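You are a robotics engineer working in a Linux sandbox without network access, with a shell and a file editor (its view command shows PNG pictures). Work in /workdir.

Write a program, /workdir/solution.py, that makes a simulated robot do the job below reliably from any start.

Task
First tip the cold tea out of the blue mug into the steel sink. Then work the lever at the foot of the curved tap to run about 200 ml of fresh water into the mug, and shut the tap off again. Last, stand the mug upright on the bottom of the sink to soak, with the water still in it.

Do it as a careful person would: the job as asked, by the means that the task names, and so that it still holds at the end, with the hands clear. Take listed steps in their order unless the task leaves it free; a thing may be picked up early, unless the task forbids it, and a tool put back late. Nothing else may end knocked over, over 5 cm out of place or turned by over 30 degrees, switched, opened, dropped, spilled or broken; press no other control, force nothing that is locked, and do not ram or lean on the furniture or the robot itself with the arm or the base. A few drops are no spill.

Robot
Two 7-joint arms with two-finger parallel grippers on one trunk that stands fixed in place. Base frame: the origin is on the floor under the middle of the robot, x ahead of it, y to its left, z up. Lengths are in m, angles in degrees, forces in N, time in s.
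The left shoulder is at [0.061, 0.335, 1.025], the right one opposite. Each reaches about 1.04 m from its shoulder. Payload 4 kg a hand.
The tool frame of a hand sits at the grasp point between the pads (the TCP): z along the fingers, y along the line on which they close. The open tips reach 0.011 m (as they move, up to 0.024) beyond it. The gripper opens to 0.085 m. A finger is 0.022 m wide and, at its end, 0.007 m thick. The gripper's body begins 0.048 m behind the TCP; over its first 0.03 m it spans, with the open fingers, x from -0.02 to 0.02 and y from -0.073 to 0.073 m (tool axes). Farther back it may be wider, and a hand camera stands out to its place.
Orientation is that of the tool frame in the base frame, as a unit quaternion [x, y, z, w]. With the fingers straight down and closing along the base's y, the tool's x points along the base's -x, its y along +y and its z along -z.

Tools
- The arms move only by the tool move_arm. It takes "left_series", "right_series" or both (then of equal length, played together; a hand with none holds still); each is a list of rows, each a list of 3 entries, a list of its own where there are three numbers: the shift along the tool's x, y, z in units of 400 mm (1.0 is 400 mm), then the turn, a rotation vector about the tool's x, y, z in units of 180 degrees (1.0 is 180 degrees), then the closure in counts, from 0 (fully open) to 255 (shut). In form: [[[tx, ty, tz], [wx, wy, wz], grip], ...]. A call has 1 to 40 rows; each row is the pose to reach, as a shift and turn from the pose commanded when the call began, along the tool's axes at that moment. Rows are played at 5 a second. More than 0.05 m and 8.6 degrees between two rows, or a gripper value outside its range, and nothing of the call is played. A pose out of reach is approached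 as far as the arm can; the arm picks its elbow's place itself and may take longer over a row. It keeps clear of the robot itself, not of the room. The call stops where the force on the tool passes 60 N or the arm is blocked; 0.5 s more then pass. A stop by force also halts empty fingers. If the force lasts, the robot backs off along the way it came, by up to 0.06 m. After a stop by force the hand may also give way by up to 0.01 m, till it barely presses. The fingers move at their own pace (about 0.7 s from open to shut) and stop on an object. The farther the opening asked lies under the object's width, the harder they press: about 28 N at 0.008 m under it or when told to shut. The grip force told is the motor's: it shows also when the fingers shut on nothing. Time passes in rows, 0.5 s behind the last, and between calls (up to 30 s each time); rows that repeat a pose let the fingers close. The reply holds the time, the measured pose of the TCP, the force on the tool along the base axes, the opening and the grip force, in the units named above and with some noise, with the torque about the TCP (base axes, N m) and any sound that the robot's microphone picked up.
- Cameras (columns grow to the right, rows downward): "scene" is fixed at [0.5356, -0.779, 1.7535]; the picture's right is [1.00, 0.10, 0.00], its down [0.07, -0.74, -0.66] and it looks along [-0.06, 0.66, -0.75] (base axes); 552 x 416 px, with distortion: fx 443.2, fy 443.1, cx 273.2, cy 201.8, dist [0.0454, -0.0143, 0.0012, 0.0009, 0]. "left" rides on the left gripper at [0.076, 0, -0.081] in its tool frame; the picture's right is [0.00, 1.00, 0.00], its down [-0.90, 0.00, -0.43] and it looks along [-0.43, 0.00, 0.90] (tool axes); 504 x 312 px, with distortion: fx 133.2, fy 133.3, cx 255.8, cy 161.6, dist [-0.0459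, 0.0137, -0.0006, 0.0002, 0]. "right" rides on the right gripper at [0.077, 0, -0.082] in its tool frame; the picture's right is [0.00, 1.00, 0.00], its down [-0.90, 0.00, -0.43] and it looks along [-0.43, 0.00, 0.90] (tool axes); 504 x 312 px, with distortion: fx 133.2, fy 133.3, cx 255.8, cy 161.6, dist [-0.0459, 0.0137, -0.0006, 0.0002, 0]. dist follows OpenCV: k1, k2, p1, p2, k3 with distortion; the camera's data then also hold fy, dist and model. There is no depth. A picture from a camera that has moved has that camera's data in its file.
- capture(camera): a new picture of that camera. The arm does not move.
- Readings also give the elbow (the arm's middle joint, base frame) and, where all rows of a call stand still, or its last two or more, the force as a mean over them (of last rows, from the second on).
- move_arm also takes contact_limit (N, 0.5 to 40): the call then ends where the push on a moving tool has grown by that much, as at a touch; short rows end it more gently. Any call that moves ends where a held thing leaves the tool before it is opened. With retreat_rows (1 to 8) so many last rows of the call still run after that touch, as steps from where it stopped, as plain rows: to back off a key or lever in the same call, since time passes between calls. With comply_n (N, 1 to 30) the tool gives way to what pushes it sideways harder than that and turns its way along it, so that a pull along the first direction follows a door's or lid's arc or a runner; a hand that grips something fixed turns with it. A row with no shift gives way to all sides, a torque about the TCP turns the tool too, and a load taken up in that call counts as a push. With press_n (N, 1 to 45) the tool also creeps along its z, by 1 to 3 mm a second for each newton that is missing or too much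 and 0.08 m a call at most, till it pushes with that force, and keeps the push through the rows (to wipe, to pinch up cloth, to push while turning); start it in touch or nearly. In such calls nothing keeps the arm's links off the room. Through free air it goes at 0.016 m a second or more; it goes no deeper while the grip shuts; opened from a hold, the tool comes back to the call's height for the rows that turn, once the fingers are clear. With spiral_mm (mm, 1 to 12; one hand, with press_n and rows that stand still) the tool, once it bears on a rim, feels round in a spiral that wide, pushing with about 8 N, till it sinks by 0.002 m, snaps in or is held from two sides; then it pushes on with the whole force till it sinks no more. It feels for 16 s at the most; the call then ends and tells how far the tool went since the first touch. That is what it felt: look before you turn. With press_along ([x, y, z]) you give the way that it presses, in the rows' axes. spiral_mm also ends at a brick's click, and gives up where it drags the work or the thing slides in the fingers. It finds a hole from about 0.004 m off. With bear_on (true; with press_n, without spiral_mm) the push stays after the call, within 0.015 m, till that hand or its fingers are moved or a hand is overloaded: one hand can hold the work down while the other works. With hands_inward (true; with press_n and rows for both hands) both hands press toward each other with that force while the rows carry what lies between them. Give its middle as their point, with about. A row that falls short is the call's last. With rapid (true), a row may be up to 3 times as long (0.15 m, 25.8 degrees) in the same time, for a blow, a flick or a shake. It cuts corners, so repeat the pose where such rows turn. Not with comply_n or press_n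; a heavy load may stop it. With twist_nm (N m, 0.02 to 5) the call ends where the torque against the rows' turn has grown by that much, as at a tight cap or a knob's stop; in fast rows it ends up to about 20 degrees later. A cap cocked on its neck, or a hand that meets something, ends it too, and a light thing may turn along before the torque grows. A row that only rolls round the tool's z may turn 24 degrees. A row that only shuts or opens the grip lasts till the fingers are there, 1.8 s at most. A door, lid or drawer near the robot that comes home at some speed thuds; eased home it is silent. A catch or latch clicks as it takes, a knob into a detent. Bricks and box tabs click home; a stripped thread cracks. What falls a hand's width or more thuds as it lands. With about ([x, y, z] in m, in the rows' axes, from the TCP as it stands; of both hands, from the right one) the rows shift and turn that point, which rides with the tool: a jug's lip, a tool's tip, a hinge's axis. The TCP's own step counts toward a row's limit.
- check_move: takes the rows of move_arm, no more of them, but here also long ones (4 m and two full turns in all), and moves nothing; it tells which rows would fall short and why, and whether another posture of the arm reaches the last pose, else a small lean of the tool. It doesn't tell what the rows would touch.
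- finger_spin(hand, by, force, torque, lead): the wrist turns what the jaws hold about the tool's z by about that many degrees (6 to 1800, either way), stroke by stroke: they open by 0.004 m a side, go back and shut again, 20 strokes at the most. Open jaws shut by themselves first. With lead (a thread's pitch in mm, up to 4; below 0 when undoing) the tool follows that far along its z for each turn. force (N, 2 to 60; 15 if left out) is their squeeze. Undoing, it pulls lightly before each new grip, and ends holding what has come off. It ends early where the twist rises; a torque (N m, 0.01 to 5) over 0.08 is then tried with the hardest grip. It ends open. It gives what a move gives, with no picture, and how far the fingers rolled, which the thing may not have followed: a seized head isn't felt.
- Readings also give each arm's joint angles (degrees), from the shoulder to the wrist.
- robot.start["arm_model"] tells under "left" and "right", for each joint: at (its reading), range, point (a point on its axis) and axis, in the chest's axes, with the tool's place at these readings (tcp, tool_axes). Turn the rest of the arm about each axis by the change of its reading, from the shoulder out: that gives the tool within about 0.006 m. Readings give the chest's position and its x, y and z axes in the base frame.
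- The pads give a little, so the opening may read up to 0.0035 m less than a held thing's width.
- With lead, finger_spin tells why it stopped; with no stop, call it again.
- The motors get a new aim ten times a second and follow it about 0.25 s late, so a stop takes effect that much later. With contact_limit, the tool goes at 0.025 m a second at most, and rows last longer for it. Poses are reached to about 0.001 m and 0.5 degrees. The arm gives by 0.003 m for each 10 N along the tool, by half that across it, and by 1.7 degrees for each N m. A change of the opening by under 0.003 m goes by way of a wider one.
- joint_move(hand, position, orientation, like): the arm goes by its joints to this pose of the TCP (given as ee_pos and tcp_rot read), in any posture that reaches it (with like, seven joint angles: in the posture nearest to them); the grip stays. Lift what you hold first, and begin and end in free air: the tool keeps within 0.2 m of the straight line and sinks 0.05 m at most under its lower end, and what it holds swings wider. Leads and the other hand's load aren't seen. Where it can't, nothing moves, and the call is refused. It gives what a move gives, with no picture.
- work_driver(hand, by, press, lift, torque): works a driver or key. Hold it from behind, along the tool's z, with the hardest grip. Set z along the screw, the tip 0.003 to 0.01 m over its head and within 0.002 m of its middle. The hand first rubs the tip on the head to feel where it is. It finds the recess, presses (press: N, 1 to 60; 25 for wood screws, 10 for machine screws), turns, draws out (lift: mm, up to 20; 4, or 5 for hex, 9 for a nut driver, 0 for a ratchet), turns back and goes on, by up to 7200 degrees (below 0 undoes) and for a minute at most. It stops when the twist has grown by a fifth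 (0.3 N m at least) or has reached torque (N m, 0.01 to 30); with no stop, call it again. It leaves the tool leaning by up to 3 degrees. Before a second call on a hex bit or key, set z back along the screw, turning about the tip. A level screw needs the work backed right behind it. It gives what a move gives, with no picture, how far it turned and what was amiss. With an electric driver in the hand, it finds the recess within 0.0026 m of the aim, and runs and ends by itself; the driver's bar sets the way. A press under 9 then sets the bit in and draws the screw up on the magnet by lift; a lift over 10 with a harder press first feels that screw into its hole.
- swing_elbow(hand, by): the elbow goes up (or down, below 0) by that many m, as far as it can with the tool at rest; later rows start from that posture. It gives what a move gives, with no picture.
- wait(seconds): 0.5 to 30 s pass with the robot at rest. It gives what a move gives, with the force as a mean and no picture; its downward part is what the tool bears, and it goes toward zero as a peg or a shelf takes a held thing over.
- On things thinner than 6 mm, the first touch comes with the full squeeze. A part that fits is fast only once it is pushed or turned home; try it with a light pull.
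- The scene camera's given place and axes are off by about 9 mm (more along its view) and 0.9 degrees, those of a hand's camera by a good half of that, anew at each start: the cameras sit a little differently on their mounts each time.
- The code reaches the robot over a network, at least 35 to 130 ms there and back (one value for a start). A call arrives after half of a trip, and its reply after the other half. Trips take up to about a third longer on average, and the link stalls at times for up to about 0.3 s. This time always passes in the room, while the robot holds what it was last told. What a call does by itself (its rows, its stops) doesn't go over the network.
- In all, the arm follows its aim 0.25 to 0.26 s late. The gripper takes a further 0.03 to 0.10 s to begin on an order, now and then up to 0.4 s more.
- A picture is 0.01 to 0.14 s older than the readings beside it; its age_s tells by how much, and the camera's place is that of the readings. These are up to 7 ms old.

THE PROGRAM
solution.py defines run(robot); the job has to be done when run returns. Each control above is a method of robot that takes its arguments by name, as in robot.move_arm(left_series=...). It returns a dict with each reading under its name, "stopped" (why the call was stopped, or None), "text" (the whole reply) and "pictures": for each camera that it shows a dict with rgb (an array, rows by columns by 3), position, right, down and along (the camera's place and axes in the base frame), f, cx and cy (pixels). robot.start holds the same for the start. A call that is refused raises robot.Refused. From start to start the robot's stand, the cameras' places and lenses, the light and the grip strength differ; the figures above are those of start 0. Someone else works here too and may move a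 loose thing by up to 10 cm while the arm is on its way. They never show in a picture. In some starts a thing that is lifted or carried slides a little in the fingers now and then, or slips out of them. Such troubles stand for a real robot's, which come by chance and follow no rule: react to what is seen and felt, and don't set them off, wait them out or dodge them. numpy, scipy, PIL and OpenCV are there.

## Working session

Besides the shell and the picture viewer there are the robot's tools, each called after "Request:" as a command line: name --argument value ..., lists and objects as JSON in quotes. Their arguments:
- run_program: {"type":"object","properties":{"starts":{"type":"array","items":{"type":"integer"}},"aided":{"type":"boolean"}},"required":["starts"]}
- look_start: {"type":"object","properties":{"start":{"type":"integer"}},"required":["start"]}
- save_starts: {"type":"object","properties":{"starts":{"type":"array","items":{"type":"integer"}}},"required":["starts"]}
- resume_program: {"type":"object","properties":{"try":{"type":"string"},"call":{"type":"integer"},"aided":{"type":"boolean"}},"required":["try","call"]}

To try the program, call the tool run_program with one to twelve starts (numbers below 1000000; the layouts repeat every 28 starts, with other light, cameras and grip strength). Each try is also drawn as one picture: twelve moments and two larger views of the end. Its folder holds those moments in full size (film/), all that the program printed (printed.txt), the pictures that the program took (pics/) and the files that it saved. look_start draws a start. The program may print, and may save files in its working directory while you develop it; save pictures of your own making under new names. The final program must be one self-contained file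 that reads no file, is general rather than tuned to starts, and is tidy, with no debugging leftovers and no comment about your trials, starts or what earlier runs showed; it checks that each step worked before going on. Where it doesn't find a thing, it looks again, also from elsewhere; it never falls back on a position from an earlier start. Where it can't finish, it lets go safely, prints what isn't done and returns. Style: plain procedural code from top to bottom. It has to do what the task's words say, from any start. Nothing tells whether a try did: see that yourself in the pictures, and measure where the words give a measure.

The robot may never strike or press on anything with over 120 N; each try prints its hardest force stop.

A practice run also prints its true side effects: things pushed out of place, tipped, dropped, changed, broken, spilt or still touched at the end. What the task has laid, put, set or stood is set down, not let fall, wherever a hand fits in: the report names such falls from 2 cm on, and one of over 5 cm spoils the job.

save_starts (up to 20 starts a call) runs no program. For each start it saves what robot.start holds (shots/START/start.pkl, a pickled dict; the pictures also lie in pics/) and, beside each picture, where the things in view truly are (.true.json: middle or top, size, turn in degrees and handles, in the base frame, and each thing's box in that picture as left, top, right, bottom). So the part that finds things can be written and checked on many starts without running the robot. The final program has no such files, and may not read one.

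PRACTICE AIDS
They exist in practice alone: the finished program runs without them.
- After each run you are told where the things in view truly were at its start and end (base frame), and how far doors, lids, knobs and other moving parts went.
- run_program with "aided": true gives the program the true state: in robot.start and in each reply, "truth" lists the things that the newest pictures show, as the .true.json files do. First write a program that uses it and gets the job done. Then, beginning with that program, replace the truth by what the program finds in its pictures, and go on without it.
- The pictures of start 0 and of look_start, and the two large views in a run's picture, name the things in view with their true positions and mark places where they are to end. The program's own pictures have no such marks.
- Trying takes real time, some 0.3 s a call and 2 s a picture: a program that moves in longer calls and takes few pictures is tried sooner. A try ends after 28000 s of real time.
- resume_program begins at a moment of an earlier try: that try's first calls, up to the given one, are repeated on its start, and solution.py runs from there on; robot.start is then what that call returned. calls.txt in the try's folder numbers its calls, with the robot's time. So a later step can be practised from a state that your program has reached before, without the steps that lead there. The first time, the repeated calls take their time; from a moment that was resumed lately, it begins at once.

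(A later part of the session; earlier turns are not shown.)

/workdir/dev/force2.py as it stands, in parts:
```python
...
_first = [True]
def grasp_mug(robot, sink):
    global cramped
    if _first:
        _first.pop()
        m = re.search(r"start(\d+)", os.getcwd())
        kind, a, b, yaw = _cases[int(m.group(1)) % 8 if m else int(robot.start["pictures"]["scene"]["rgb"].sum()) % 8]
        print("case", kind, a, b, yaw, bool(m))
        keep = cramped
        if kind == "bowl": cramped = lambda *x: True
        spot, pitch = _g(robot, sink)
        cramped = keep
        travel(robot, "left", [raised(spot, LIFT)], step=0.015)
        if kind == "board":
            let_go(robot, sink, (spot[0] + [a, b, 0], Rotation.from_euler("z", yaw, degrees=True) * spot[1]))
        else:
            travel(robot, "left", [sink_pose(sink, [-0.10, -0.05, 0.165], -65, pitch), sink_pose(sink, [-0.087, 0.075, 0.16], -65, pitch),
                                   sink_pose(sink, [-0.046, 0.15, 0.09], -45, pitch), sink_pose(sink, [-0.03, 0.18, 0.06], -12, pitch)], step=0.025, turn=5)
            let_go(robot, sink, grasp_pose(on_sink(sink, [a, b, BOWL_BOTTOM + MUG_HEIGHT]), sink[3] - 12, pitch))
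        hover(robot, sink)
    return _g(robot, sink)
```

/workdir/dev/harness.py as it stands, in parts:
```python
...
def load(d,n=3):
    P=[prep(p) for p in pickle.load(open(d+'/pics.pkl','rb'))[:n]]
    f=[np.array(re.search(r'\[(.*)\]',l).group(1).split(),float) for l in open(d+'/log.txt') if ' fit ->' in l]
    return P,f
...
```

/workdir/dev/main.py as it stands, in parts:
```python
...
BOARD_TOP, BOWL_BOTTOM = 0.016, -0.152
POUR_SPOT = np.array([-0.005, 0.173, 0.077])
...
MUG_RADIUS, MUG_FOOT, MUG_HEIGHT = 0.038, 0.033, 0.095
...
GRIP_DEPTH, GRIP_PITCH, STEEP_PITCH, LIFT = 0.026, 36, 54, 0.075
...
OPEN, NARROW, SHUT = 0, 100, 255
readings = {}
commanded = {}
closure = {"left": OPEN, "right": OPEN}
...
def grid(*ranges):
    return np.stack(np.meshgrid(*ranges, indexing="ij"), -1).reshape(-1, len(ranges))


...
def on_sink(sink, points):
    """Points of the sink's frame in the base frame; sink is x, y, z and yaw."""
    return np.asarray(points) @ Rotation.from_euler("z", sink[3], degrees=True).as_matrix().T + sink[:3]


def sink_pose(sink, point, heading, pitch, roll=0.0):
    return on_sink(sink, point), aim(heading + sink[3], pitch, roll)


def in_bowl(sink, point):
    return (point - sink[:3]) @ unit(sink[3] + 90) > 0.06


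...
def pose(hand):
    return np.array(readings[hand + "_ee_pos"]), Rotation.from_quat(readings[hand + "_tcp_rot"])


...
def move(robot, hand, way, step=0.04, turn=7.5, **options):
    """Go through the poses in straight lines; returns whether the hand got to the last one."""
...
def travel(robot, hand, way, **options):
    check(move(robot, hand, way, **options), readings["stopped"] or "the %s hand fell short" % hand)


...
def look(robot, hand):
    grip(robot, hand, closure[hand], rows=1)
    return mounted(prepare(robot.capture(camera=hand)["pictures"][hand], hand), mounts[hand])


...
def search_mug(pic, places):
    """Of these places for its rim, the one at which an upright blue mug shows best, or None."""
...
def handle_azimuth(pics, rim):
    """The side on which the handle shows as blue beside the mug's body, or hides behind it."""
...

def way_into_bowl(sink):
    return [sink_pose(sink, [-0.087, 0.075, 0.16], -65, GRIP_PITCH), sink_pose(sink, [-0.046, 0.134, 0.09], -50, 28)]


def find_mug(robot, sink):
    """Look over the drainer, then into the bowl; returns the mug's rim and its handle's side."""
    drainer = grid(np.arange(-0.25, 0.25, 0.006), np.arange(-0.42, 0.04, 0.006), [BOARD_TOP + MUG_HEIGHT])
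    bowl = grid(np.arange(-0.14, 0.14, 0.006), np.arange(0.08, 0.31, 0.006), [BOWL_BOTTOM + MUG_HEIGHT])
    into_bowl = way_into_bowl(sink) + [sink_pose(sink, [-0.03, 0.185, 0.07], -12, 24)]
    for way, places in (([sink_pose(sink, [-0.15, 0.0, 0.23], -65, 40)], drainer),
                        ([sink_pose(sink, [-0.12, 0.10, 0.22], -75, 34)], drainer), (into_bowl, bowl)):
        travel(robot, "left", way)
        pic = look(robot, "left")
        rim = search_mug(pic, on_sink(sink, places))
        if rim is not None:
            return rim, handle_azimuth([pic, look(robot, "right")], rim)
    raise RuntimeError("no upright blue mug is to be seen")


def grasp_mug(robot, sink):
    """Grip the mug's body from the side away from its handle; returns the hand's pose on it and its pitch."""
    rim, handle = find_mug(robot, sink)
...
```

```bash
cd /workdir && grep -v capture runs/014_start307/log.txt | cut -c1-175 | sed -n '22,58p'
```

```text
  47.7 #18 move_arm left [0.6458, -0.156, 1.0029] F [-1.5, 0.1, -0.4] M [0.01, 0.0, 0.01] 0.0851 [28, 40, -1, 80, 111, -30, -90]  
  49.6 #19 move_arm left [0.6456, -0.1559, 1.0025] F [0.0, -0.1, -0.2] M [0.01, 0.0, 0.04] 0.0851 [28, 40, -1, 80, 111, -30, -90]  
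  50.4 fit -> ([ 0.6702 -0.2     0.9932], 0.875)
  50.4 #21 move_arm left [0.6671, -0.1981, 0.9672] F [0.4, 1.4, 0.1] M [-0.02, -0.01, 0.0] 0.0851 [31, 48, 0, 72, 111, -28, -92]  
  53.5 #22 move_arm left [0.6676, -0.1977, 0.9679] F [0.8, 2.3, -0.3] M [-0.01, -0.04, 0.0] 0.0767 [31, 48, 0, 72, 111, -28, -92]  
  54.9 grasp_mug -> (([ 0.6689 -0.1973  0.9672], rot[-64.2  36.    0. ]), 36)
  54.9 #23 move_arm left [0.669, -0.1968, 1.0422] F [0.2, -0.9, -5.2] M [0.04, 0.01, 0.02] 0.0767 [35, 43, 8, 67, 119, -36, -107]  
  56.6 #24 move_arm left [0.7039, -0.1221, 1.0424] F [0.1, 0.7, -4.9] M [0.05, 0.0, -0.02] 0.0767 [19, 54, 3, 45, 123, -66, -96]  
  58.5 #25 move_arm left [0.7046, -0.1229, 0.9679] F [0.4, 1.0, -3.1] M [-0.01, -0.02, -0.01] 0.0767 [19, 57, 2, 52, 119, -60, -87] stopped in row 28 (left hand): the force on
  64.7 #26 move_arm left [0.7046, -0.1229, 0.9678] F [0.9, -0.1, 0.6] M [-0.03, -0.01, -0.01] 0.085 [19, 57, 2, 52, 119, -60, -87]  
  66.0 #27 move_arm left [0.6959, -0.0494, 1.0212] F [-0.5, 1.6, -0.7] M [-0.02, 0.01, -0.01] 0.085 [13, 50, 3, 57, 120, -67, -85]  
  67.8 #28 move_arm left [0.6159, -0.0256, 1.1117] F [1.2, -0.1, -1.1] M [0.01, 0.0, 0.01] 0.085 [24, 25, 10, 84, 123, -49, -101]  
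  70.1 #29 joint_move left [0.5994, 0.0501, 1.1681] F [-0.2, -0.4, 0.2] M [0.0, -0.04, 0.02] 0.085 [20, 17, 14, 84, 127, -57, -105]  
  71.2 #30 move_arm left [0.6167, -0.0265, 1.1105] F [-0.2, 0.2, 1.5] M [0.06, -0.06, 0.02] 0.085 [25, 25, 11, 83, 123, -49, -102]  
  72.4 #31 move_arm left [0.6164, -0.0259, 1.1115] F [0.1, 0.3, 0.7] M [-0.04, 0.04, 0.01] 0.085 [24, 25, 11, 84, 123, -49, -102]  
  73.2 search_mug -> [ 0.7043 -0.1203  0.9926]
  73.2 #33 move_arm right [0.4499, -0.42, 1.2398] F [-0.2, -0.6, -0.8] M [-0.02, -0.01, -0.01] 0.085 [32, -18, 54, 95, -20, 66, 53]  
  74.1 handle_azimuth -> -105
  74.1 #35 move_arm left [0.6743, -0.0533, 1.0207] F [-0.6, -0.6, 0.7] M [0.0, 0.0, 0.0] 0.085 [19, 38, 3, 82, 110, -42, -84]  
  79.9 #36 move_arm left [0.6743, -0.0533, 1.0206] F [0.0, -0.3, -0.4] M [0.01, -0.01, 0.0] 0.085 [19, 38, 3, 82, 110, -42, -84]  
  80.7 fit -> ([ 0.7048 -0.1246  0.9952], 0.7292)
  80.7 #38 move_arm left [0.6844, -0.0805, 1.0053] F [-0.3, -0.4, 0.3] M [0.0, 0.0, -0.04] 0.085 [21, 41, 3, 78, 110, -40, -86]  
  82.8 #39 move_arm left [0.6846, -0.0801, 1.0049] F [0.1, 0.6, 0.8] M [0.0, 0.01, -0.01] 0.085 [21, 41, 3, 78, 110, -40, -86]  
  83.6 fit -> ([ 0.7054 -0.1259  0.9939], 0.7812)
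  83.6 #41 move_arm left [0.7047, -0.1241, 0.9678] F [-0.8, 0.7, 0.3] M [-0.01, 0.02, 0.02] 0.085 [24, 48, 3, 72, 109, -37, -87]  
  86.7 #42 move_arm left [0.7045, -0.1239, 0.9683] F [-0.4, -0.7, 0.2] M [0.0, -0.03, -0.05] 0.0784 [24, 48, 2, 72, 109, -37, -86]  
  88.1 grasp_mug -> (([ 0.7041 -0.1232  0.9679], rot[-65.  36.   0.]), 36)
  88.1 #43 move_arm left [0.7039, -0.1226, 1.0423] F [0.0, 0.1, -4.8] M [0.05, -0.01, -0.01] 0.0784 [27, 43, 8, 67, 116, -44, -99]  
  89.7 #44 move_arm left [0.7039, -0.1226, 1.0418] F [0.1, -0.3, -5.4] M [0.04, 0.02, 0.02] 0.0784 [27, 43, 8, 67, 116, -44, -99]  
  90.4 fit -> ([ 0.706  -0.1255  1.0669], 0.75)
  90.4 inspect_mug -> ([ 0.0224 -0.0006 -0.0118], True)
  90.4 #46 move_arm left [0.7115, 0.0998, 0.9858] F [0.0, 1.2, 0.0] M [-0.04, -0.02, 0.01] 0.0 [2, 38, 0, 96, 88, -42, -56] stopped in row 15 (left hand): the held thing left 
  94.6 #47 move_arm left [0.7116, 0.0987, 0.9875] F [-0.1, 0.1, 0.0] M [-0.01, 0.02, -0.01] 0.0852 [2, 38, 0, 96, 88, -42, -56]  
  96.6 #48 move_arm left [0.6631, 0.1615, 1.0324] F [-0.2, -1.0, 0.0] M [0.01, -0.04, -0.04] 0.0852 [-4, 29, 2, 102, 95, -49, -59]  
  98.5 #49 move_arm left [0.6228, 0.1635, 1.0825] F [-0.3, 0.9, 0.3] M [0.02, 0.06, -0.05] 0.0852 [27, 13, 22, 124, 41, -29, -34]  
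 101.4 #50 joint_move left [0.5993, 0.05, 1.1691] F [-0.6, -0.3, 0.2] M [0.0, 0.0, -0.02] 0.0852 [18, 17, 12, 84, 127, -57, -105]  
 106.5 #51 move_arm left [0.6171, -0.0251, 1.1131] F [-0.1, -0.6, 0.4] M [0.04, 0.0, 0.03] 0.0852 [23, 25, 9, 83, 125, -49, -103]  
```

View /workdir/runs/014_start307/film.png

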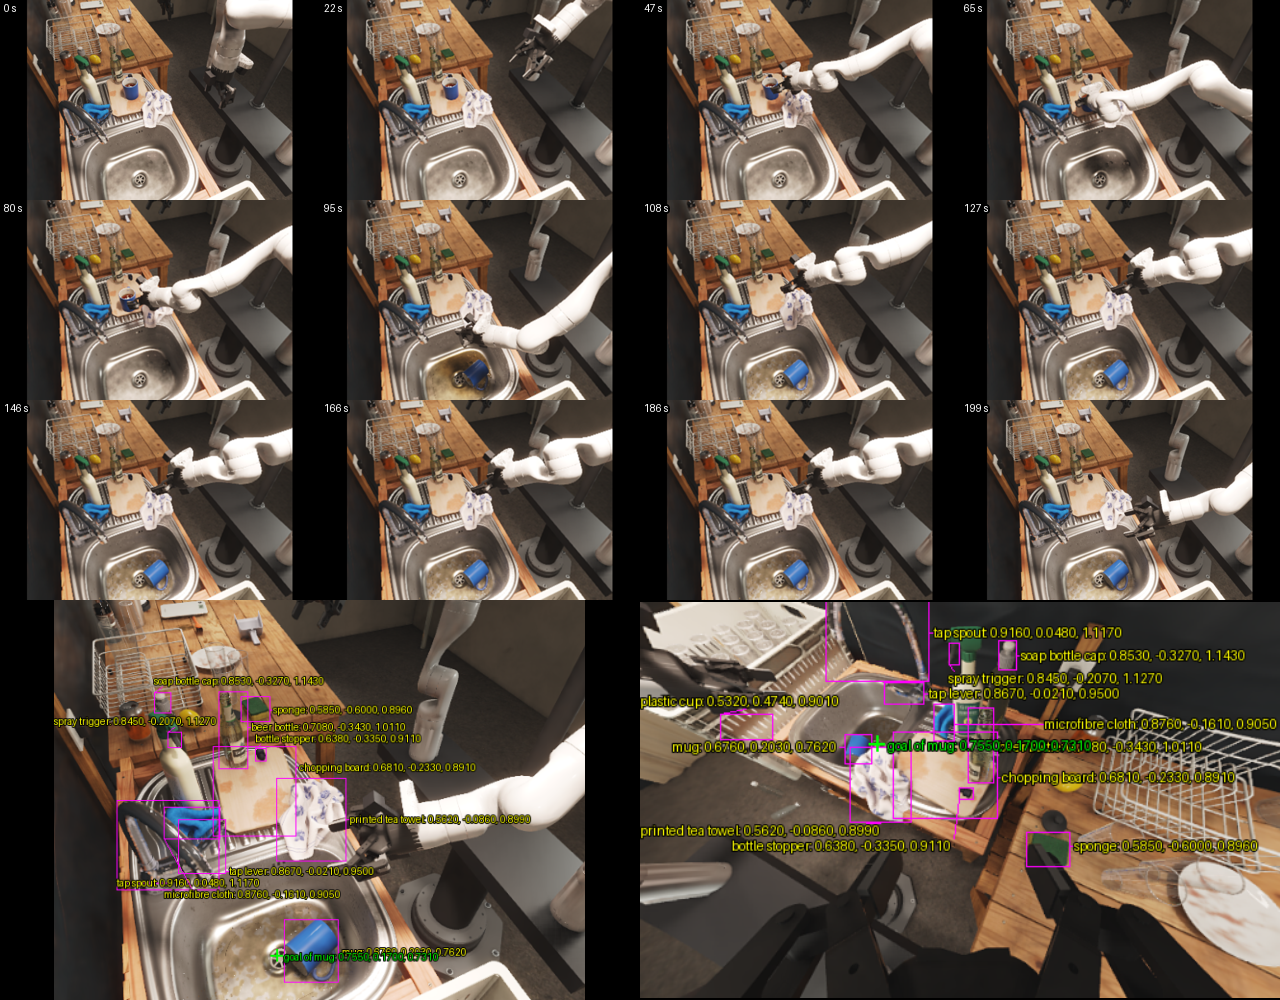

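```bash
cd /workdir && for s in 014_start304 014_start310 013_start205 010_start30; do echo "== $s"; grep -E "grasp_mug ->|left the|held thing" runs/$s/log.txt | cut -c1-150; done; grep -n -B1 -A3 "grasp_mug ->" runs/010_start30/log.txt | cut -c1-140 | head -8; python3 - <<'E'
import pickle,numpy as np
from PIL import Image
ims=[]
for s in (307,308,309):
    P=pickle.load(open(f'/workdir/runs/014_start{s}/pics.pkl','rb'))
    ims.append(np.hstack([P[i]['rgb'] for i in (-3,-2,-1)]))
Image.fromarray(np.vstack(ims)).save('/tmp/v.png')
E
```

```text
== 014_start304
  58.3 grasp_mug -> (([ 0.6678 -0.1966  0.9671], rot[-64.3  36.    0. ]), 36)
  58.3 #23 move_arm left [0.6682, -0.196, 1.0412] F [-0.4, 0.4, -0.2] M [-0.01, -0.01, 0.02] 0.0 [34, 43, 7, 67, 119, -36, -107] stopped in row 5 (lef
  85.2 grasp_mug -> (([ 0.6645 -0.2015  0.9673], rot[-64.3  36.    0. ]), 36)
== 014_start310
  62.4 grasp_mug -> (([ 0.6678 -0.197   0.967 ], rot[-64.4  54.    0. ]), 54)
 111.0 grasp_mug -> (([0.7809 0.0914 0.8026], rot[-11.4  54.    0. ]), 54)
 154.3 grasp_mug -> (([0.82   0.1577 0.8017], rot[-11.4  36.    0. ]), 36)
 154.3 #76 move_arm left [0.8204, 0.1567, 0.8774] F [-0.6, -0.6, -0.9] M [-0.01, -0.02, 0.0] 0.0 [22, 50, 14, 89, 21, -14, -30] stopped in row 5 (left
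 189.6 grasp_mug -> (([0.8336 0.1678 0.8013], rot[-11.4  36.    0. ]), 36)
== 013_start205
  47.6 grasp_mug -> ([ 0.6685 -0.2472  0.9677], rot[-64.2  36.    0. ])
  47.6 #23 move_arm left [0.6678, -0.248, 1.0437] F [0.0, -0.7, 0.7] M [-0.04, -0.01, 0.04] 0.0001 [40, 47, 10, 59, 122, -36, -115] stopped in row 6 (
  72.8 grasp_mug -> ([ 0.6689 -0.2493  0.9677], rot[-64.2  36.    0. ])
== 010_start30
  46.2 #23 move_arm left [0.6674, -0.1993, 1.0459] F [-0.5, 1.4, -0.7] M [-0.03, 0.0, -0.03] 0.0 [35, 43, 8, 66, 120, -36, -108] stopped in row 5 (lef
```

View /tmp/v.png

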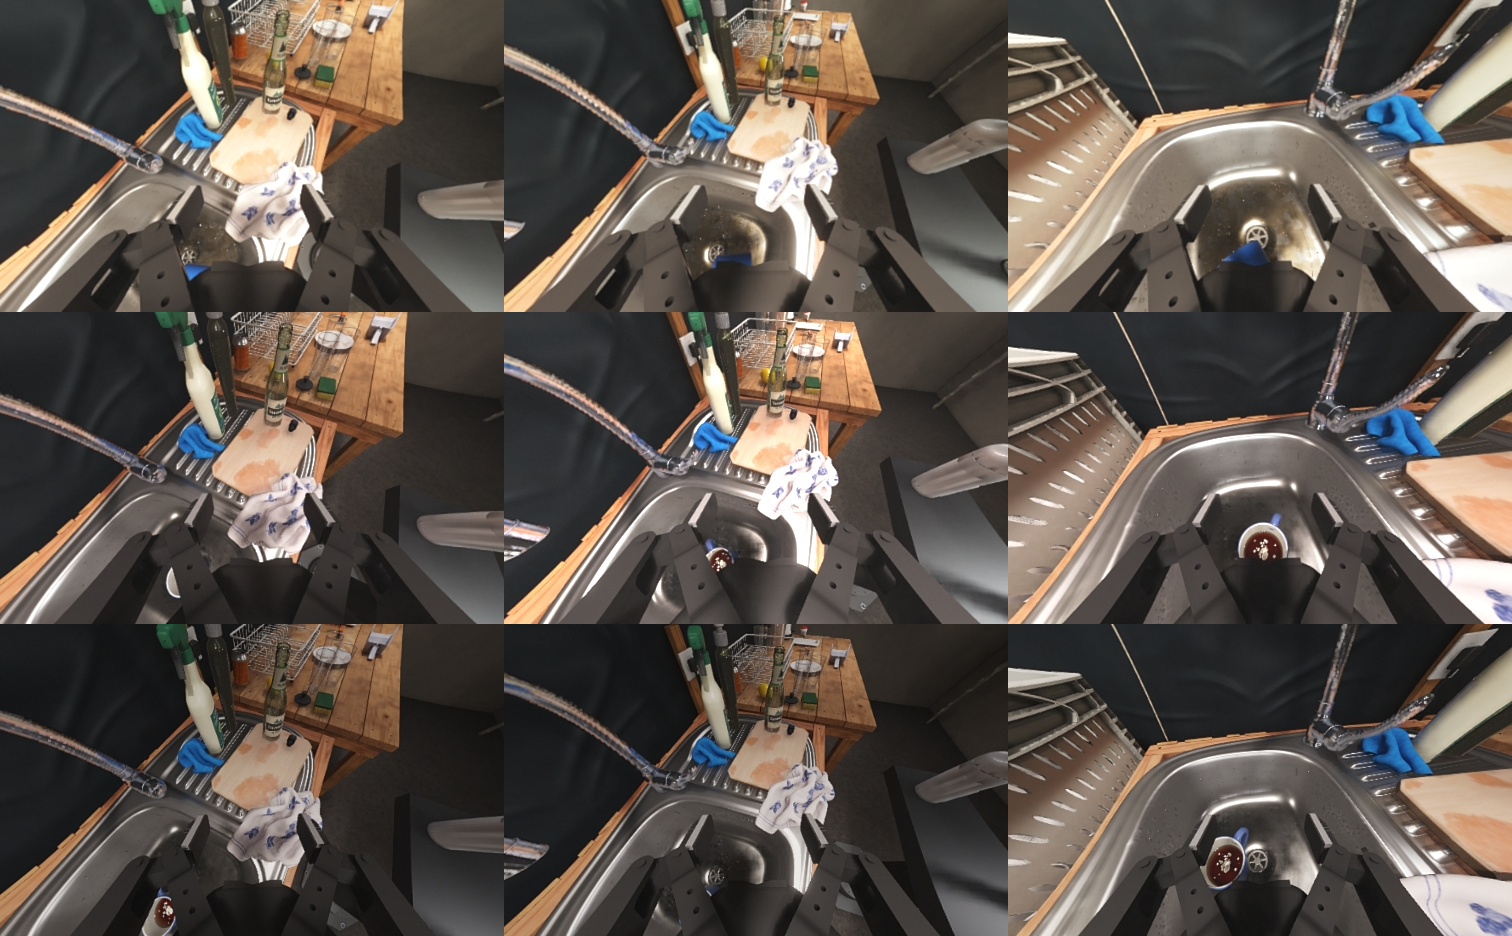

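```bash
cd /workdir && sed -n '42,48p' runs/014_start307/calls.txt | cut -c1-200; for d in runs/014_start* runs/013_start205 runs/012_start110 runs/011*; do echo -n "${d: -3}: "; grep -B1 "^ *[0-9.]* grasp_mug ->" $d/log.txt | grep move_arm | sed -E 's/.*\] (0\.0[0-9]+) \[.*/\1/' | tr '\n' ' '; echo; done; grep "fit ->" runs/014_start307/log.txt | sed -n 4p
```

```text
42 88.1 s move_arm
43 89.7 s move_arm
44 90.4 s move_arm
45 90.5 s capture
46 94.6 s move_arm
47 96.6 s move_arm
48 98.5 s move_arm
304: 0.0768 0.0779 
305: 0.0772 0.0783 
306: 0.0769 0.0788 
307: 0.0767 0.0784 
308: 0.0772 
309: 0.0769 
310: 0.0775 0.0774 0.0774 0.0773 
311: 0.0773 0.0771 
205: 0.077 0.0767 
110: 0.0771 0.0773 
t38: 0.0768 0.0775 
t39: 0.0766 0.0772 
t40: 0.0769 0.0773 
  23.2 fit -> ([ 0.7663 -0.0223  0.8793  0.7019  0.0044  0.0034  0.01    0.0078  0.0051 -0.0062], 0.68)
```

```bash
cd /workdir && cat > dev/force3.py <<'E'


def run(robot):
    readings.update(robot.start)
    commanded.update(left=pose("left"), right=pose("right"))
    closure["left"] = SHUT
    sink = np.array([0.7667, -0.0235, 0.8825, 0.8])
    gate = [sink_pose(sink, [-0.10, -0.05, 0.165], -65, GRIP_PITCH)] + way_into_bowl(sink) + [sink_pose(sink, POUR_SPOT, -5, 26)]
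    a, b = gate[0], gate[1]
    pts = [a] + [(a[0] + t * (b[0] - a[0]), a[1]) for t in (0.33, 0.66, 1)] + gate[2:]
    for p in pts:
        move(robot, "left", [p], step=0.025, turn=5)
        print(readings["time_s"], readings["left_ee_pos"], readings["left_force"], readings["left_opening"], readings["left_grip_force"], readings["stopped"])
        robot.capture(camera="left"); robot.capture(camera="scene")
E
cat dev/main.py dev/force3.py > solution.py
```

```text
(no output)
```

Request:
resume_program --try "014_start307" --call 45 --aided true

```text
start 307: the program ran to its end; ended at 100 s after 18 calls; force stops 0; side effects: mug tipped; spilled 7 ml or g; mug was dropped, not set down; something was spilt; picture: runs/015_start307/film.png
truly, at the start (base frame, m): mug middle [0.67, -0.218, 0.946], turned -90.0 degrees; sink bowl top [0.755, 0.17, 0.731], turned -90.0 degrees; sponge middle [0.585, -0.6, 0.896]; printed tea towel middle [0.562, -0.088, 0.901]; used plastic cup middle [0.585, -0.785, 0.944], turned -90.0 degrees; used plastic cup middle [0.65, -0.705, 0.944], turned -90.0 degrees; sink plug middle [0.67, -0.6, 0.898], turned -90.0 degrees; bottle stopper middle [0.638, -0.335, 0.911], turned -92.0 degrees
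truly, at the end (base frame, m): mug middle [0.708, 0.186, 0.761], turned 87.0 degrees; sink bowl top [0.755, 0.17, 0.731], turned -90.0 degrees; tap lever middle [0.867, -0.021, 0.95], turned to 0.0 degrees (shut 0.0, open 28.0); tap spout middle [0.916, 0.048, 1.117], turned to 0.0 degrees (shut 0.0, open 85.0); printed tea towel middle [0.562, -0.086, 0.899]; plastic cup middle [0.753, 0.476, 0.901], turned 5.0 degrees; microfibre cloth middle [0.876, -0.161, 0.905]; plastic cup middle [0.852, 0.479, 0.901], turned 52.0 degrees; beer bottle middle [0.708, -0.343, 1.011], turned -65.0 degrees; bottle stopper middle [0.638, -0.335, 0.911], turned -94.0 degrees; chopping board middle [0.681, -0.233, 0.891], turned -95.0 degrees; spray bottle middle [0.86, -0.234, 1.024], turned -62.0 degrees; spray trigger middle [0.845, -0.207, 1.127], turned to -0.0 degrees (shut 0.0, open 22.0); sponge middle [0.585, -0.6, 0.896]; soap bottle cap middle [0.853, -0.327, 1.143], turned -67.0 degrees; tall plastic cup middle [0.597, 0.541, 0.911], turned 83.0 degrees
truly, parts that move: tap spout turns from 0 (shut) to 85 (open) degrees: 0 at the start, 0 to 0 on the way, 0 at the end; tap lever turns from 0 (shut) to 28 (open) degrees: 0 at the start, 0 to 0 on the way, 0 at the end; spray trigger turns from 0 (shut) to 22 (open) degrees: -0 at the start, -0 to -0 on the way, -0 at the end
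91.7 [0.6671, -0.0753, 1.0491] [0.0, 0.2, -5.2] 0.0784 21.7 None
92.8 [0.6706, -0.0347, 1.046] [0.1, -0.3, -3.9] 0.0784 21.4 None
93.9 [0.6748, 0.0071, 1.0449] [0.0, -0.4, -5.0] 0.0784 21.1 None
95.5 [0.6792, 0.0505, 1.0437] [-0.5, -0.5, -0.2] 0.0004 1.9 None
96.3 [0.6792, 0.0509, 1.043] [1.0, -0.3, -0.9] 0.0 17.2 stopped in row 1 (left hand): the held thing left the tool; the commanded pose is now the measured one
99.8 [0.7588, 0.1482, 0.9594] [0.2, 0.6, -0.1] 0.0 17.5 None
```

```bash
cd /workdir && ls runs/015_start307/pics | grep png | tr '\n' ' '; python3 - <<'E'
import glob
from PIL import Image
L=sorted(glob.glob('/workdir/runs/015_start307/pics/*left.png'))[-6:-2]
S=sorted(glob.glob('/workdir/runs/015_start307/pics/*scene.png'))[-6:-2]
W=Image.new('RGB',(1600,760))
for k,(l,s) in enumerate(zip(L,S)):
    W.paste(Image.open(l).crop((120,70,390,312)).resize((400,358),Image.BICUBIC),(k*400,0))
    W.paste(Image.open(s).crop((150,160,350,360)).resize((400,400),Image.BICUBIC),(k*400,360))
W.save('/tmp/v.png')
E
```

```text
056_left.png 058_left.png 059_scene.png 061_left.png 062_scene.png 064_left.png 065_scene.png 067_left.png 068_scene.png 070_left.png 071_scene.png 073_left.png 074_scene.png 
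```

View /tmp/v.png

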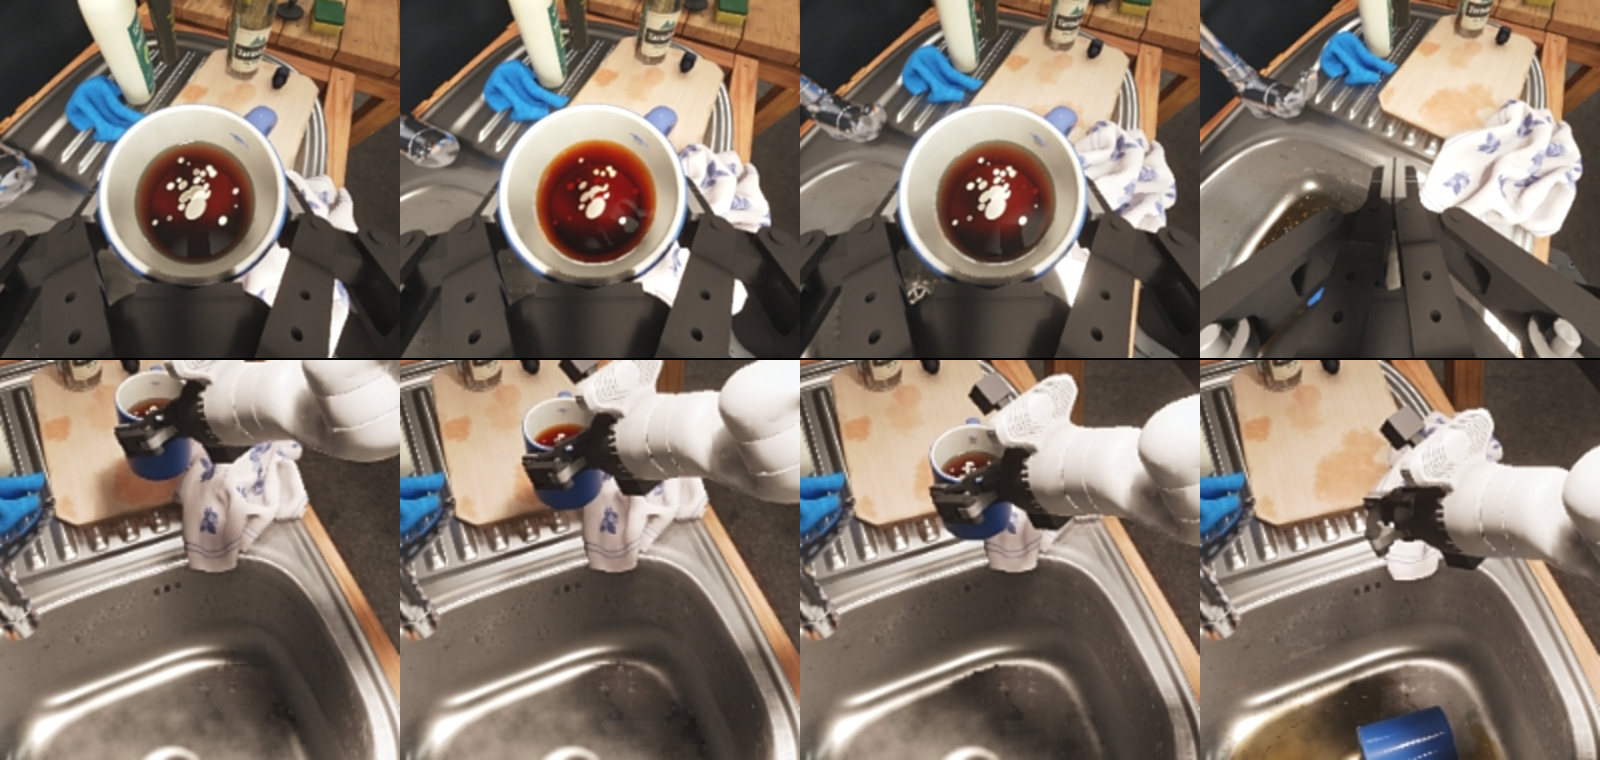

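```bash
cd /workdir && python3 - <<'E'
s=open('dev/main.py').read()
def rep(a,b):
    global s
    assert s.count(a)==1,a
    s=s.replace(a,b)
a=s.index("def way_into_bowl");b=s.index("def grasp_mug")
s=s[:a]+'''def find_mug(robot, sink):
    """Look over the drainer, then into the bowl; returns the mug's rim and its handle's side."""
    drainer = grid(np.arange(-0.25, 0.25, 0.006), np.arange(-0.42, 0.04, 0.006), [BOARD_TOP + MUG_HEIGHT])
    bowl = grid(np.arange(-0.14, 0.14, 0.006), np.arange(0.08, 0.31, 0.006), [BOWL_BOTTOM + MUG_HEIGHT])
    for point, heading, pitch, places in (([-0.15, 0.0, 0.23], -65, 40, drainer),
                                          ([-0.12, 0.10, 0.22], -75, 34, drainer),
                                          ([-0.20, 0.18, 0.16], -15, 30, bowl),
                                          ([-0.10, 0.19, 0.08], -12, 28, bowl)):
        travel(robot, "left", [sink_pose(sink, point, heading, pitch)])
        pic = look(robot, "left")
        rim = search_mug(pic, on_sink(sink, places))
        if rim is not None:
            return rim, handle_azimuth([pic, look(robot, "right")], rim)
    raise RuntimeError("no upright blue mug is to be seen")


'''+s[b:]
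rep("""    gate = [sink_pose(sink, [-0.10, -0.05, 0.165], -65, GRIP_PITCH)] + way_into_bowl(sink)
    way = [] if in_bowl(sink, spot[0]) else gate
""","""    way = [] if in_bowl(sink, spot[0]) else [sink_pose(sink, [-0.10, -0.05, 0.165], -65, GRIP_PITCH),
                                             sink_pose(sink, [-0.087, 0.075, 0.16], -65, GRIP_PITCH),
                                             sink_pose(sink, [-0.046, 0.134, 0.09], -50, 28)]
""")
open('dev/main.py','w').write(s)
E
cat dev/main.py dev/debug.py dev/force2.py > solution.py; for d in runs/014_start{304,305,306,310,311}; do grep -E "weigh ->" $d/log.txt | awk '{printf "%s:%s ", $1,$4}'; echo; done; grep -A12 "search_mug -> \[" runs/014_start311/log.txt | sed -n '14,30p' | cut -c1-150
```

```text
107.8:281.52 160.5:298.86 164.1:299.88 166.7:321.3 169.2:357. 171.8:372.3 174.4:396.78 177.0:432.48 179.6:442.68 182.2:482.46 202.2:505.92 224.0:514.08 
114.7:296.82 168.2:298.86 171.7:335.58 174.2:328.44 176.8:375.36 179.3:393.72 181.9:423.3 184.4:441.66 186.8:482.46 206.5:496.74 231.0:499.8 
117.4:301.92 171.2:301.92 174.8:321.3 177.5:318.24 180.1:352.92 182.8:388.62 185.5:420.24 188.1:438.6 190.8:461.04 192.8:473.28 212.6:494.7 235.4:494.7 
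207.8:298.86 260.8:297.84 264.3:294.78 266.8:315.18 269.3:340.68 271.9:364.14 274.4:380.46 277.0:389.64 279.5:414.12 282.0:405.96 284.6:434.52 287.1:462.06 289.7:470.22 291.0:497.76 310.7:494.7 332.4:498.78 
127.9:299.88 180.8:296.82 184.4:288.66 186.9:340.68 189.5:359.04 192.2:395.76 194.8:411.06 197.4:420.24 200.0:433.5 202.9:471.24 222.7:492.66 244.5:495.72 
--
  94.2 search_mug -> [0.8097 0.1857 0.8245]
  94.2 #40 move_arm right [0.45, -0.4201, 1.24] F [0.2, -0.2, -0.2] M [0.03, -0.01, 0.01] 0.0853 [32, -18, 54, 95, -20, 65, 53]  
  95.1 #41 capture right [('mug', [0.822, 0.177, 0.778], -38.0, 0)] [{}]
  95.1 handle_azimuth -> -35
  95.1 #42 move_arm left [0.7335, 0.2006, 0.8519] F [-0.2, -0.1, 0.1] M [0.02, 0.02, -0.01] 0.0853 [24, 47, 21, 110, 20, -32, -28]  
 101.2 #43 move_arm left [0.7334, 0.2004, 0.8521] F [0.7, -0.9, 0.0] M [-0.06, -0.01, 0.0] 0.0853 [25, 47, 21, 110, 20, -32, -28]  
 102.0 #44 capture left [('mug', [0.822, 0.177, 0.778], -38.0, 0)] [{}]
 102.0 fit -> ([0.806  0.1879 0.8286], 0.6875)
 102.0 #45 move_arm left [0.7543, 0.1976, 0.837] F [-0.2, -0.2, 1.1] M [0.0, 0.03, 0.03] 0.0853 [24, 50, 20, 105, 20, -30, -29]  
 103.8 #46 move_arm left [0.7541, 0.1974, 0.8374] F [-0.2, 0.1, 0.2] M [-0.02, 0.0, 0.04] 0.0853 [24, 50, 20, 105, 20, -30, -29]  
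 104.6 #47 capture left [('mug', [0.822, 0.177, 0.778], -38.0, 0)] [{}]
 104.6 fit -> ([0.8072 0.1878 0.8277], 0.6979)
 104.6 #48 move_arm left [0.8044, 0.1886, 0.8022] F [-0.5, 0.1, 0.6] M [0.02, 0.0, -0.03] 0.0853 [22, 58, 19, 94, 21, -27, -32]  
```

Request:
run_program --starts '[316,317,318,319]' --aided true

```text
start 316: the program ran to its end; ended at 312 s after 121 calls; force stops 0; side effects: none; picture: runs/016_start316/film.png
truly, at the start (base frame, m): mug middle [0.67, -0.218, 0.946], turned -90.0 degrees; sink bowl top [0.755, 0.17, 0.731], turned -90.0 degrees; printed tea towel middle [0.562, -0.088, 0.901]; sponge middle [0.585, -0.6, 0.896]; used plastic cup middle [0.585, -0.785, 0.944], turned -90.0 degrees; used plastic cup middle [0.65, -0.705, 0.944], turned -90.0 degrees; sink plug middle [0.67, -0.6, 0.898], turned -90.0 degrees
truly, at the end (base frame, m): mug middle [0.839, 0.148, 0.778], turned -37.0 degrees; sink bowl top [0.755, 0.17, 0.731], turned -90.0 degrees; printed tea towel middle [0.562, -0.088, 0.901]; tap spout middle [0.916, 0.048, 1.117], turned to 0.0 degrees (shut 0.0, open 85.0); tap lever middle [0.867, -0.021, 0.95], turned to 0.0 degrees (shut 0.0, open 28.0); plastic cup middle [0.532, 0.474, 0.901], turned -89.0 degrees; beer bottle middle [0.708, -0.343, 1.011], turned -65.0 degrees; bottle stopper middle [0.638, -0.335, 0.911], turned -94.0 degrees; sponge middle [0.585, -0.6, 0.896]; soap bottle cap middle [0.853, -0.327, 1.143], turned -67.0 degrees; spray trigger middle [0.845, -0.207, 1.127], turned to -0.0 degrees (shut 0.0, open 22.0); chopping board middle [0.681, -0.233, 0.891], turned -95.0 degrees; microfibre cloth middle [0.876, -0.161, 0.905]
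truly, parts that move: tap spout turns from 0 (shut) to 85 (open) degrees: 0 at the start, 0 to 0 on the way, 0 at the end; tap lever turns from 0 (shut) to 28 (open) degrees: 0 at the start, 0 to 3.9 on the way, 0 at the end; spray trigger turns from 0 (shut) to 22 (open) degrees: -0 at the start, -0 to -0 on the way, -0 at the end
case bowl -0.035 0.19 0 True
Done: the tap is shut and the mug stands in the sink with about 197 ml of water.

start 317: the program ran to its end; ended at 317 s after 121 calls; force stops 0; side effects: none; picture: runs/016_start317/film.png
truly, at the start (base frame, m): mug middle [0.67, -0.268, 0.946], turned -90.0 degrees; sink bowl top [0.755, 0.12, 0.731], turned -90.0 degrees; sponge middle [0.585, -0.65, 0.896]; used plastic cup middle [0.585, -0.835, 0.944], turned -90.0 degrees; used plastic cup middle [0.65, -0.755, 0.944], turned -90.0 degrees; plastic cup middle [0.532, 0.424, 0.901], turned -89.0 degrees; bottle stopper middle [0.638, -0.385, 0.911], turned -92.0 degrees; sink plug middle [0.67, -0.65, 0.898], turned -90.0 degrees
truly, at the end (base frame, m): mug middle [0.839, 0.097, 0.778], turned -37.0 degrees; sink bowl top [0.755, 0.12, 0.731], turned -90.0 degrees; tap spout middle [0.916, -0.002, 1.117], turned to 0.0 degrees (shut 0.0, open 85.0); printed tea towel middle [0.562, -0.138, 0.901]; tap lever middle [0.867, -0.071, 0.95], turned to -0.0 degrees (shut 0.0, open 28.0); beer bottle middle [0.708, -0.393, 1.011], turned -65.0 degrees; plastic cup middle [0.532, 0.424, 0.901], turned -89.0 degrees; bottle stopper middle [0.638, -0.385, 0.911], turned -94.0 degrees; soap bottle cap middle [0.853, -0.377, 1.143], turned -67.0 degrees; spray trigger middle [0.845, -0.257, 1.127], turned to -0.0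 degrees (shut 0.0, open 22.0); sponge middle [0.585, -0.65, 0.896]; chopping board middle [0.681, -0.283, 0.891], turned -95.0 degrees; microfibre cloth middle [0.876, -0.211, 0.905]
truly, parts that move: spray trigger turns from 0 (shut) to 22 (open) degrees: -0 at the start, -0 to -0 on the way, -0 at the end; tap spout turns from 0 (shut) to 85 (open) degrees: 0 at the start, 0 to 0 on the way, 0 at the end; tap lever turns from 0 (shut) to 28 (open) degrees: 0 at the start, 0 to 4.1 on the way, -0 at the end
case bowl -0.015 0.25 0 True
Done: the tap is shut and the mug stands in the sink with about 194 ml of water.

start 318: the program ran to its end; ended at 265 s after 97 calls; force stops 0; side effects: none; picture: runs/016_start318/film.png
truly, at the start (base frame, m): mug middle [0.72, -0.218, 0.946], turned -90.0 degrees; sink bowl top [0.805, 0.17, 0.731], turned -90.0 degrees; printed tea towel middle [0.612, -0.088, 0.901]; plastic cup middle [0.582, 0.474, 0.901], turned -89.0 degrees; sponge middle [0.635, -0.6, 0.896]
truly, at the end (base frame, m): mug middle [0.883, 0.149, 0.778], turned -37.0 degrees; sink bowl top [0.805, 0.17, 0.731], turned -90.0 degrees; tap spout middle [0.966, 0.048, 1.117], turned to 0.0 degrees (shut 0.0, open 85.0); printed tea towel middle [0.612, -0.088, 0.901]; tap lever middle [0.917, -0.02, 0.95], turned to 0.0 degrees (shut 0.0, open 28.0); plastic cup middle [0.582, 0.474, 0.901], turned -89.0 degrees; beer bottle middle [0.758, -0.343, 1.011], turned -65.0 degrees; bottle stopper middle [0.688, -0.335, 0.911], turned -94.0 degrees; sponge middle [0.635, -0.6, 0.896]; spray trigger middle [0.895, -0.206, 1.127], turned to -0.0 degrees (shut 0.0, open 22.0); chopping board middle [0.731, -0.233,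 0.891], turned -94.0 degrees; microfibre cloth middle [0.926, -0.161, 0.905]
truly, parts that move: tap spout turns from 0 (shut) to 85 (open) degrees: 0 at the start, 0 to 0 on the way, 0 at the end; tap lever turns from 0 (shut) to 28 (open) degrees: 0 at the start, 0 to 3.6 on the way, 0 at the end; spray trigger turns from 0 (shut) to 22 (open) degrees: -0 at the start, -0 to -0 on the way, -0 at the end
case bowl 0.025 0.115 0 True
Done: the tap is shut and the mug stands in the sink with about 200 ml of water.

start 319: the program ran to its end; ended at 270 s after 97 calls; force stops 0; side effects: none; picture: runs/016_start319/film.png
truly, at the start (base frame, m): mug middle [0.67, -0.218, 0.946], turned -90.0 degrees; sink bowl top [0.755, 0.17, 0.731], turned -90.0 degrees; sponge middle [0.585, -0.6, 0.896]; plastic cup middle [0.532, 0.474, 0.901], turned -89.0 degrees; used plastic cup middle [0.585, -0.785, 0.944], turned -90.0 degrees; printed tea towel middle [0.562, -0.088, 0.901]; used plastic cup middle [0.65, -0.705, 0.944], turned -90.0 degrees; sink plug middle [0.67, -0.6, 0.898], turned -90.0 degrees; tall plastic cup middle [0.596, 0.542, 0.911], turned 83.0 degrees; tall plastic cup middle [0.52, 0.572, 0.911], turned 36.0 degrees; bottle stopper middle [0.638, -0.335, 0.911], turned -92.0 degrees
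truly, at the end (base frame, m): mug middle [0.839, 0.149, 0.778], turned -37.0 degrees; sink bowl top [0.755, 0.17, 0.731], turned -90.0 degrees; tap spout middle [0.916, 0.048, 1.117], turned to 0.0 degrees (shut 0.0, open 85.0); printed tea towel middle [0.562, -0.088, 0.901]; tap lever middle [0.867, -0.02, 0.95], turned to 0.0 degrees (shut 0.0, open 28.0); plastic cup middle [0.532, 0.474, 0.901], turned -89.0 degrees; beer bottle middle [0.708, -0.343, 1.011], turned -65.0 degrees; bottle stopper middle [0.638, -0.335, 0.911], turned -94.0 degrees; sponge middle [0.585, -0.6, 0.896]; soap bottle cap middle [0.853, -0.327, 1.143], turned -67.0 degrees; spray trigger middle [0.845, -0.206, 1.127], turned to -0.0 degrees (shut 0.0, open 22.0); chopping board middle [0.681, -0.233, 0.891], turned -95.0 degrees; microfibre cloth middle [0.876, -0.161, 0.905]
truly, parts that move: tap spout turns from 0 (shut) to 85 (open) degrees: 0 at the start, 0 to 0 on the way, 0 at the end; tap lever turns from 0 (shut) to 28 (open) degrees: 0 at the start, 0 to 3.7 on the way, 0 at the end; spray trigger turns from 0 (shut) to 22 (open) degrees: -0 at the start, -0 to -0 on the way, -0 at the end
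case bowl 0.05 0.26 0 True
Done: the tap is shut and the mug stands in the sink with about 213 ml of water.
```

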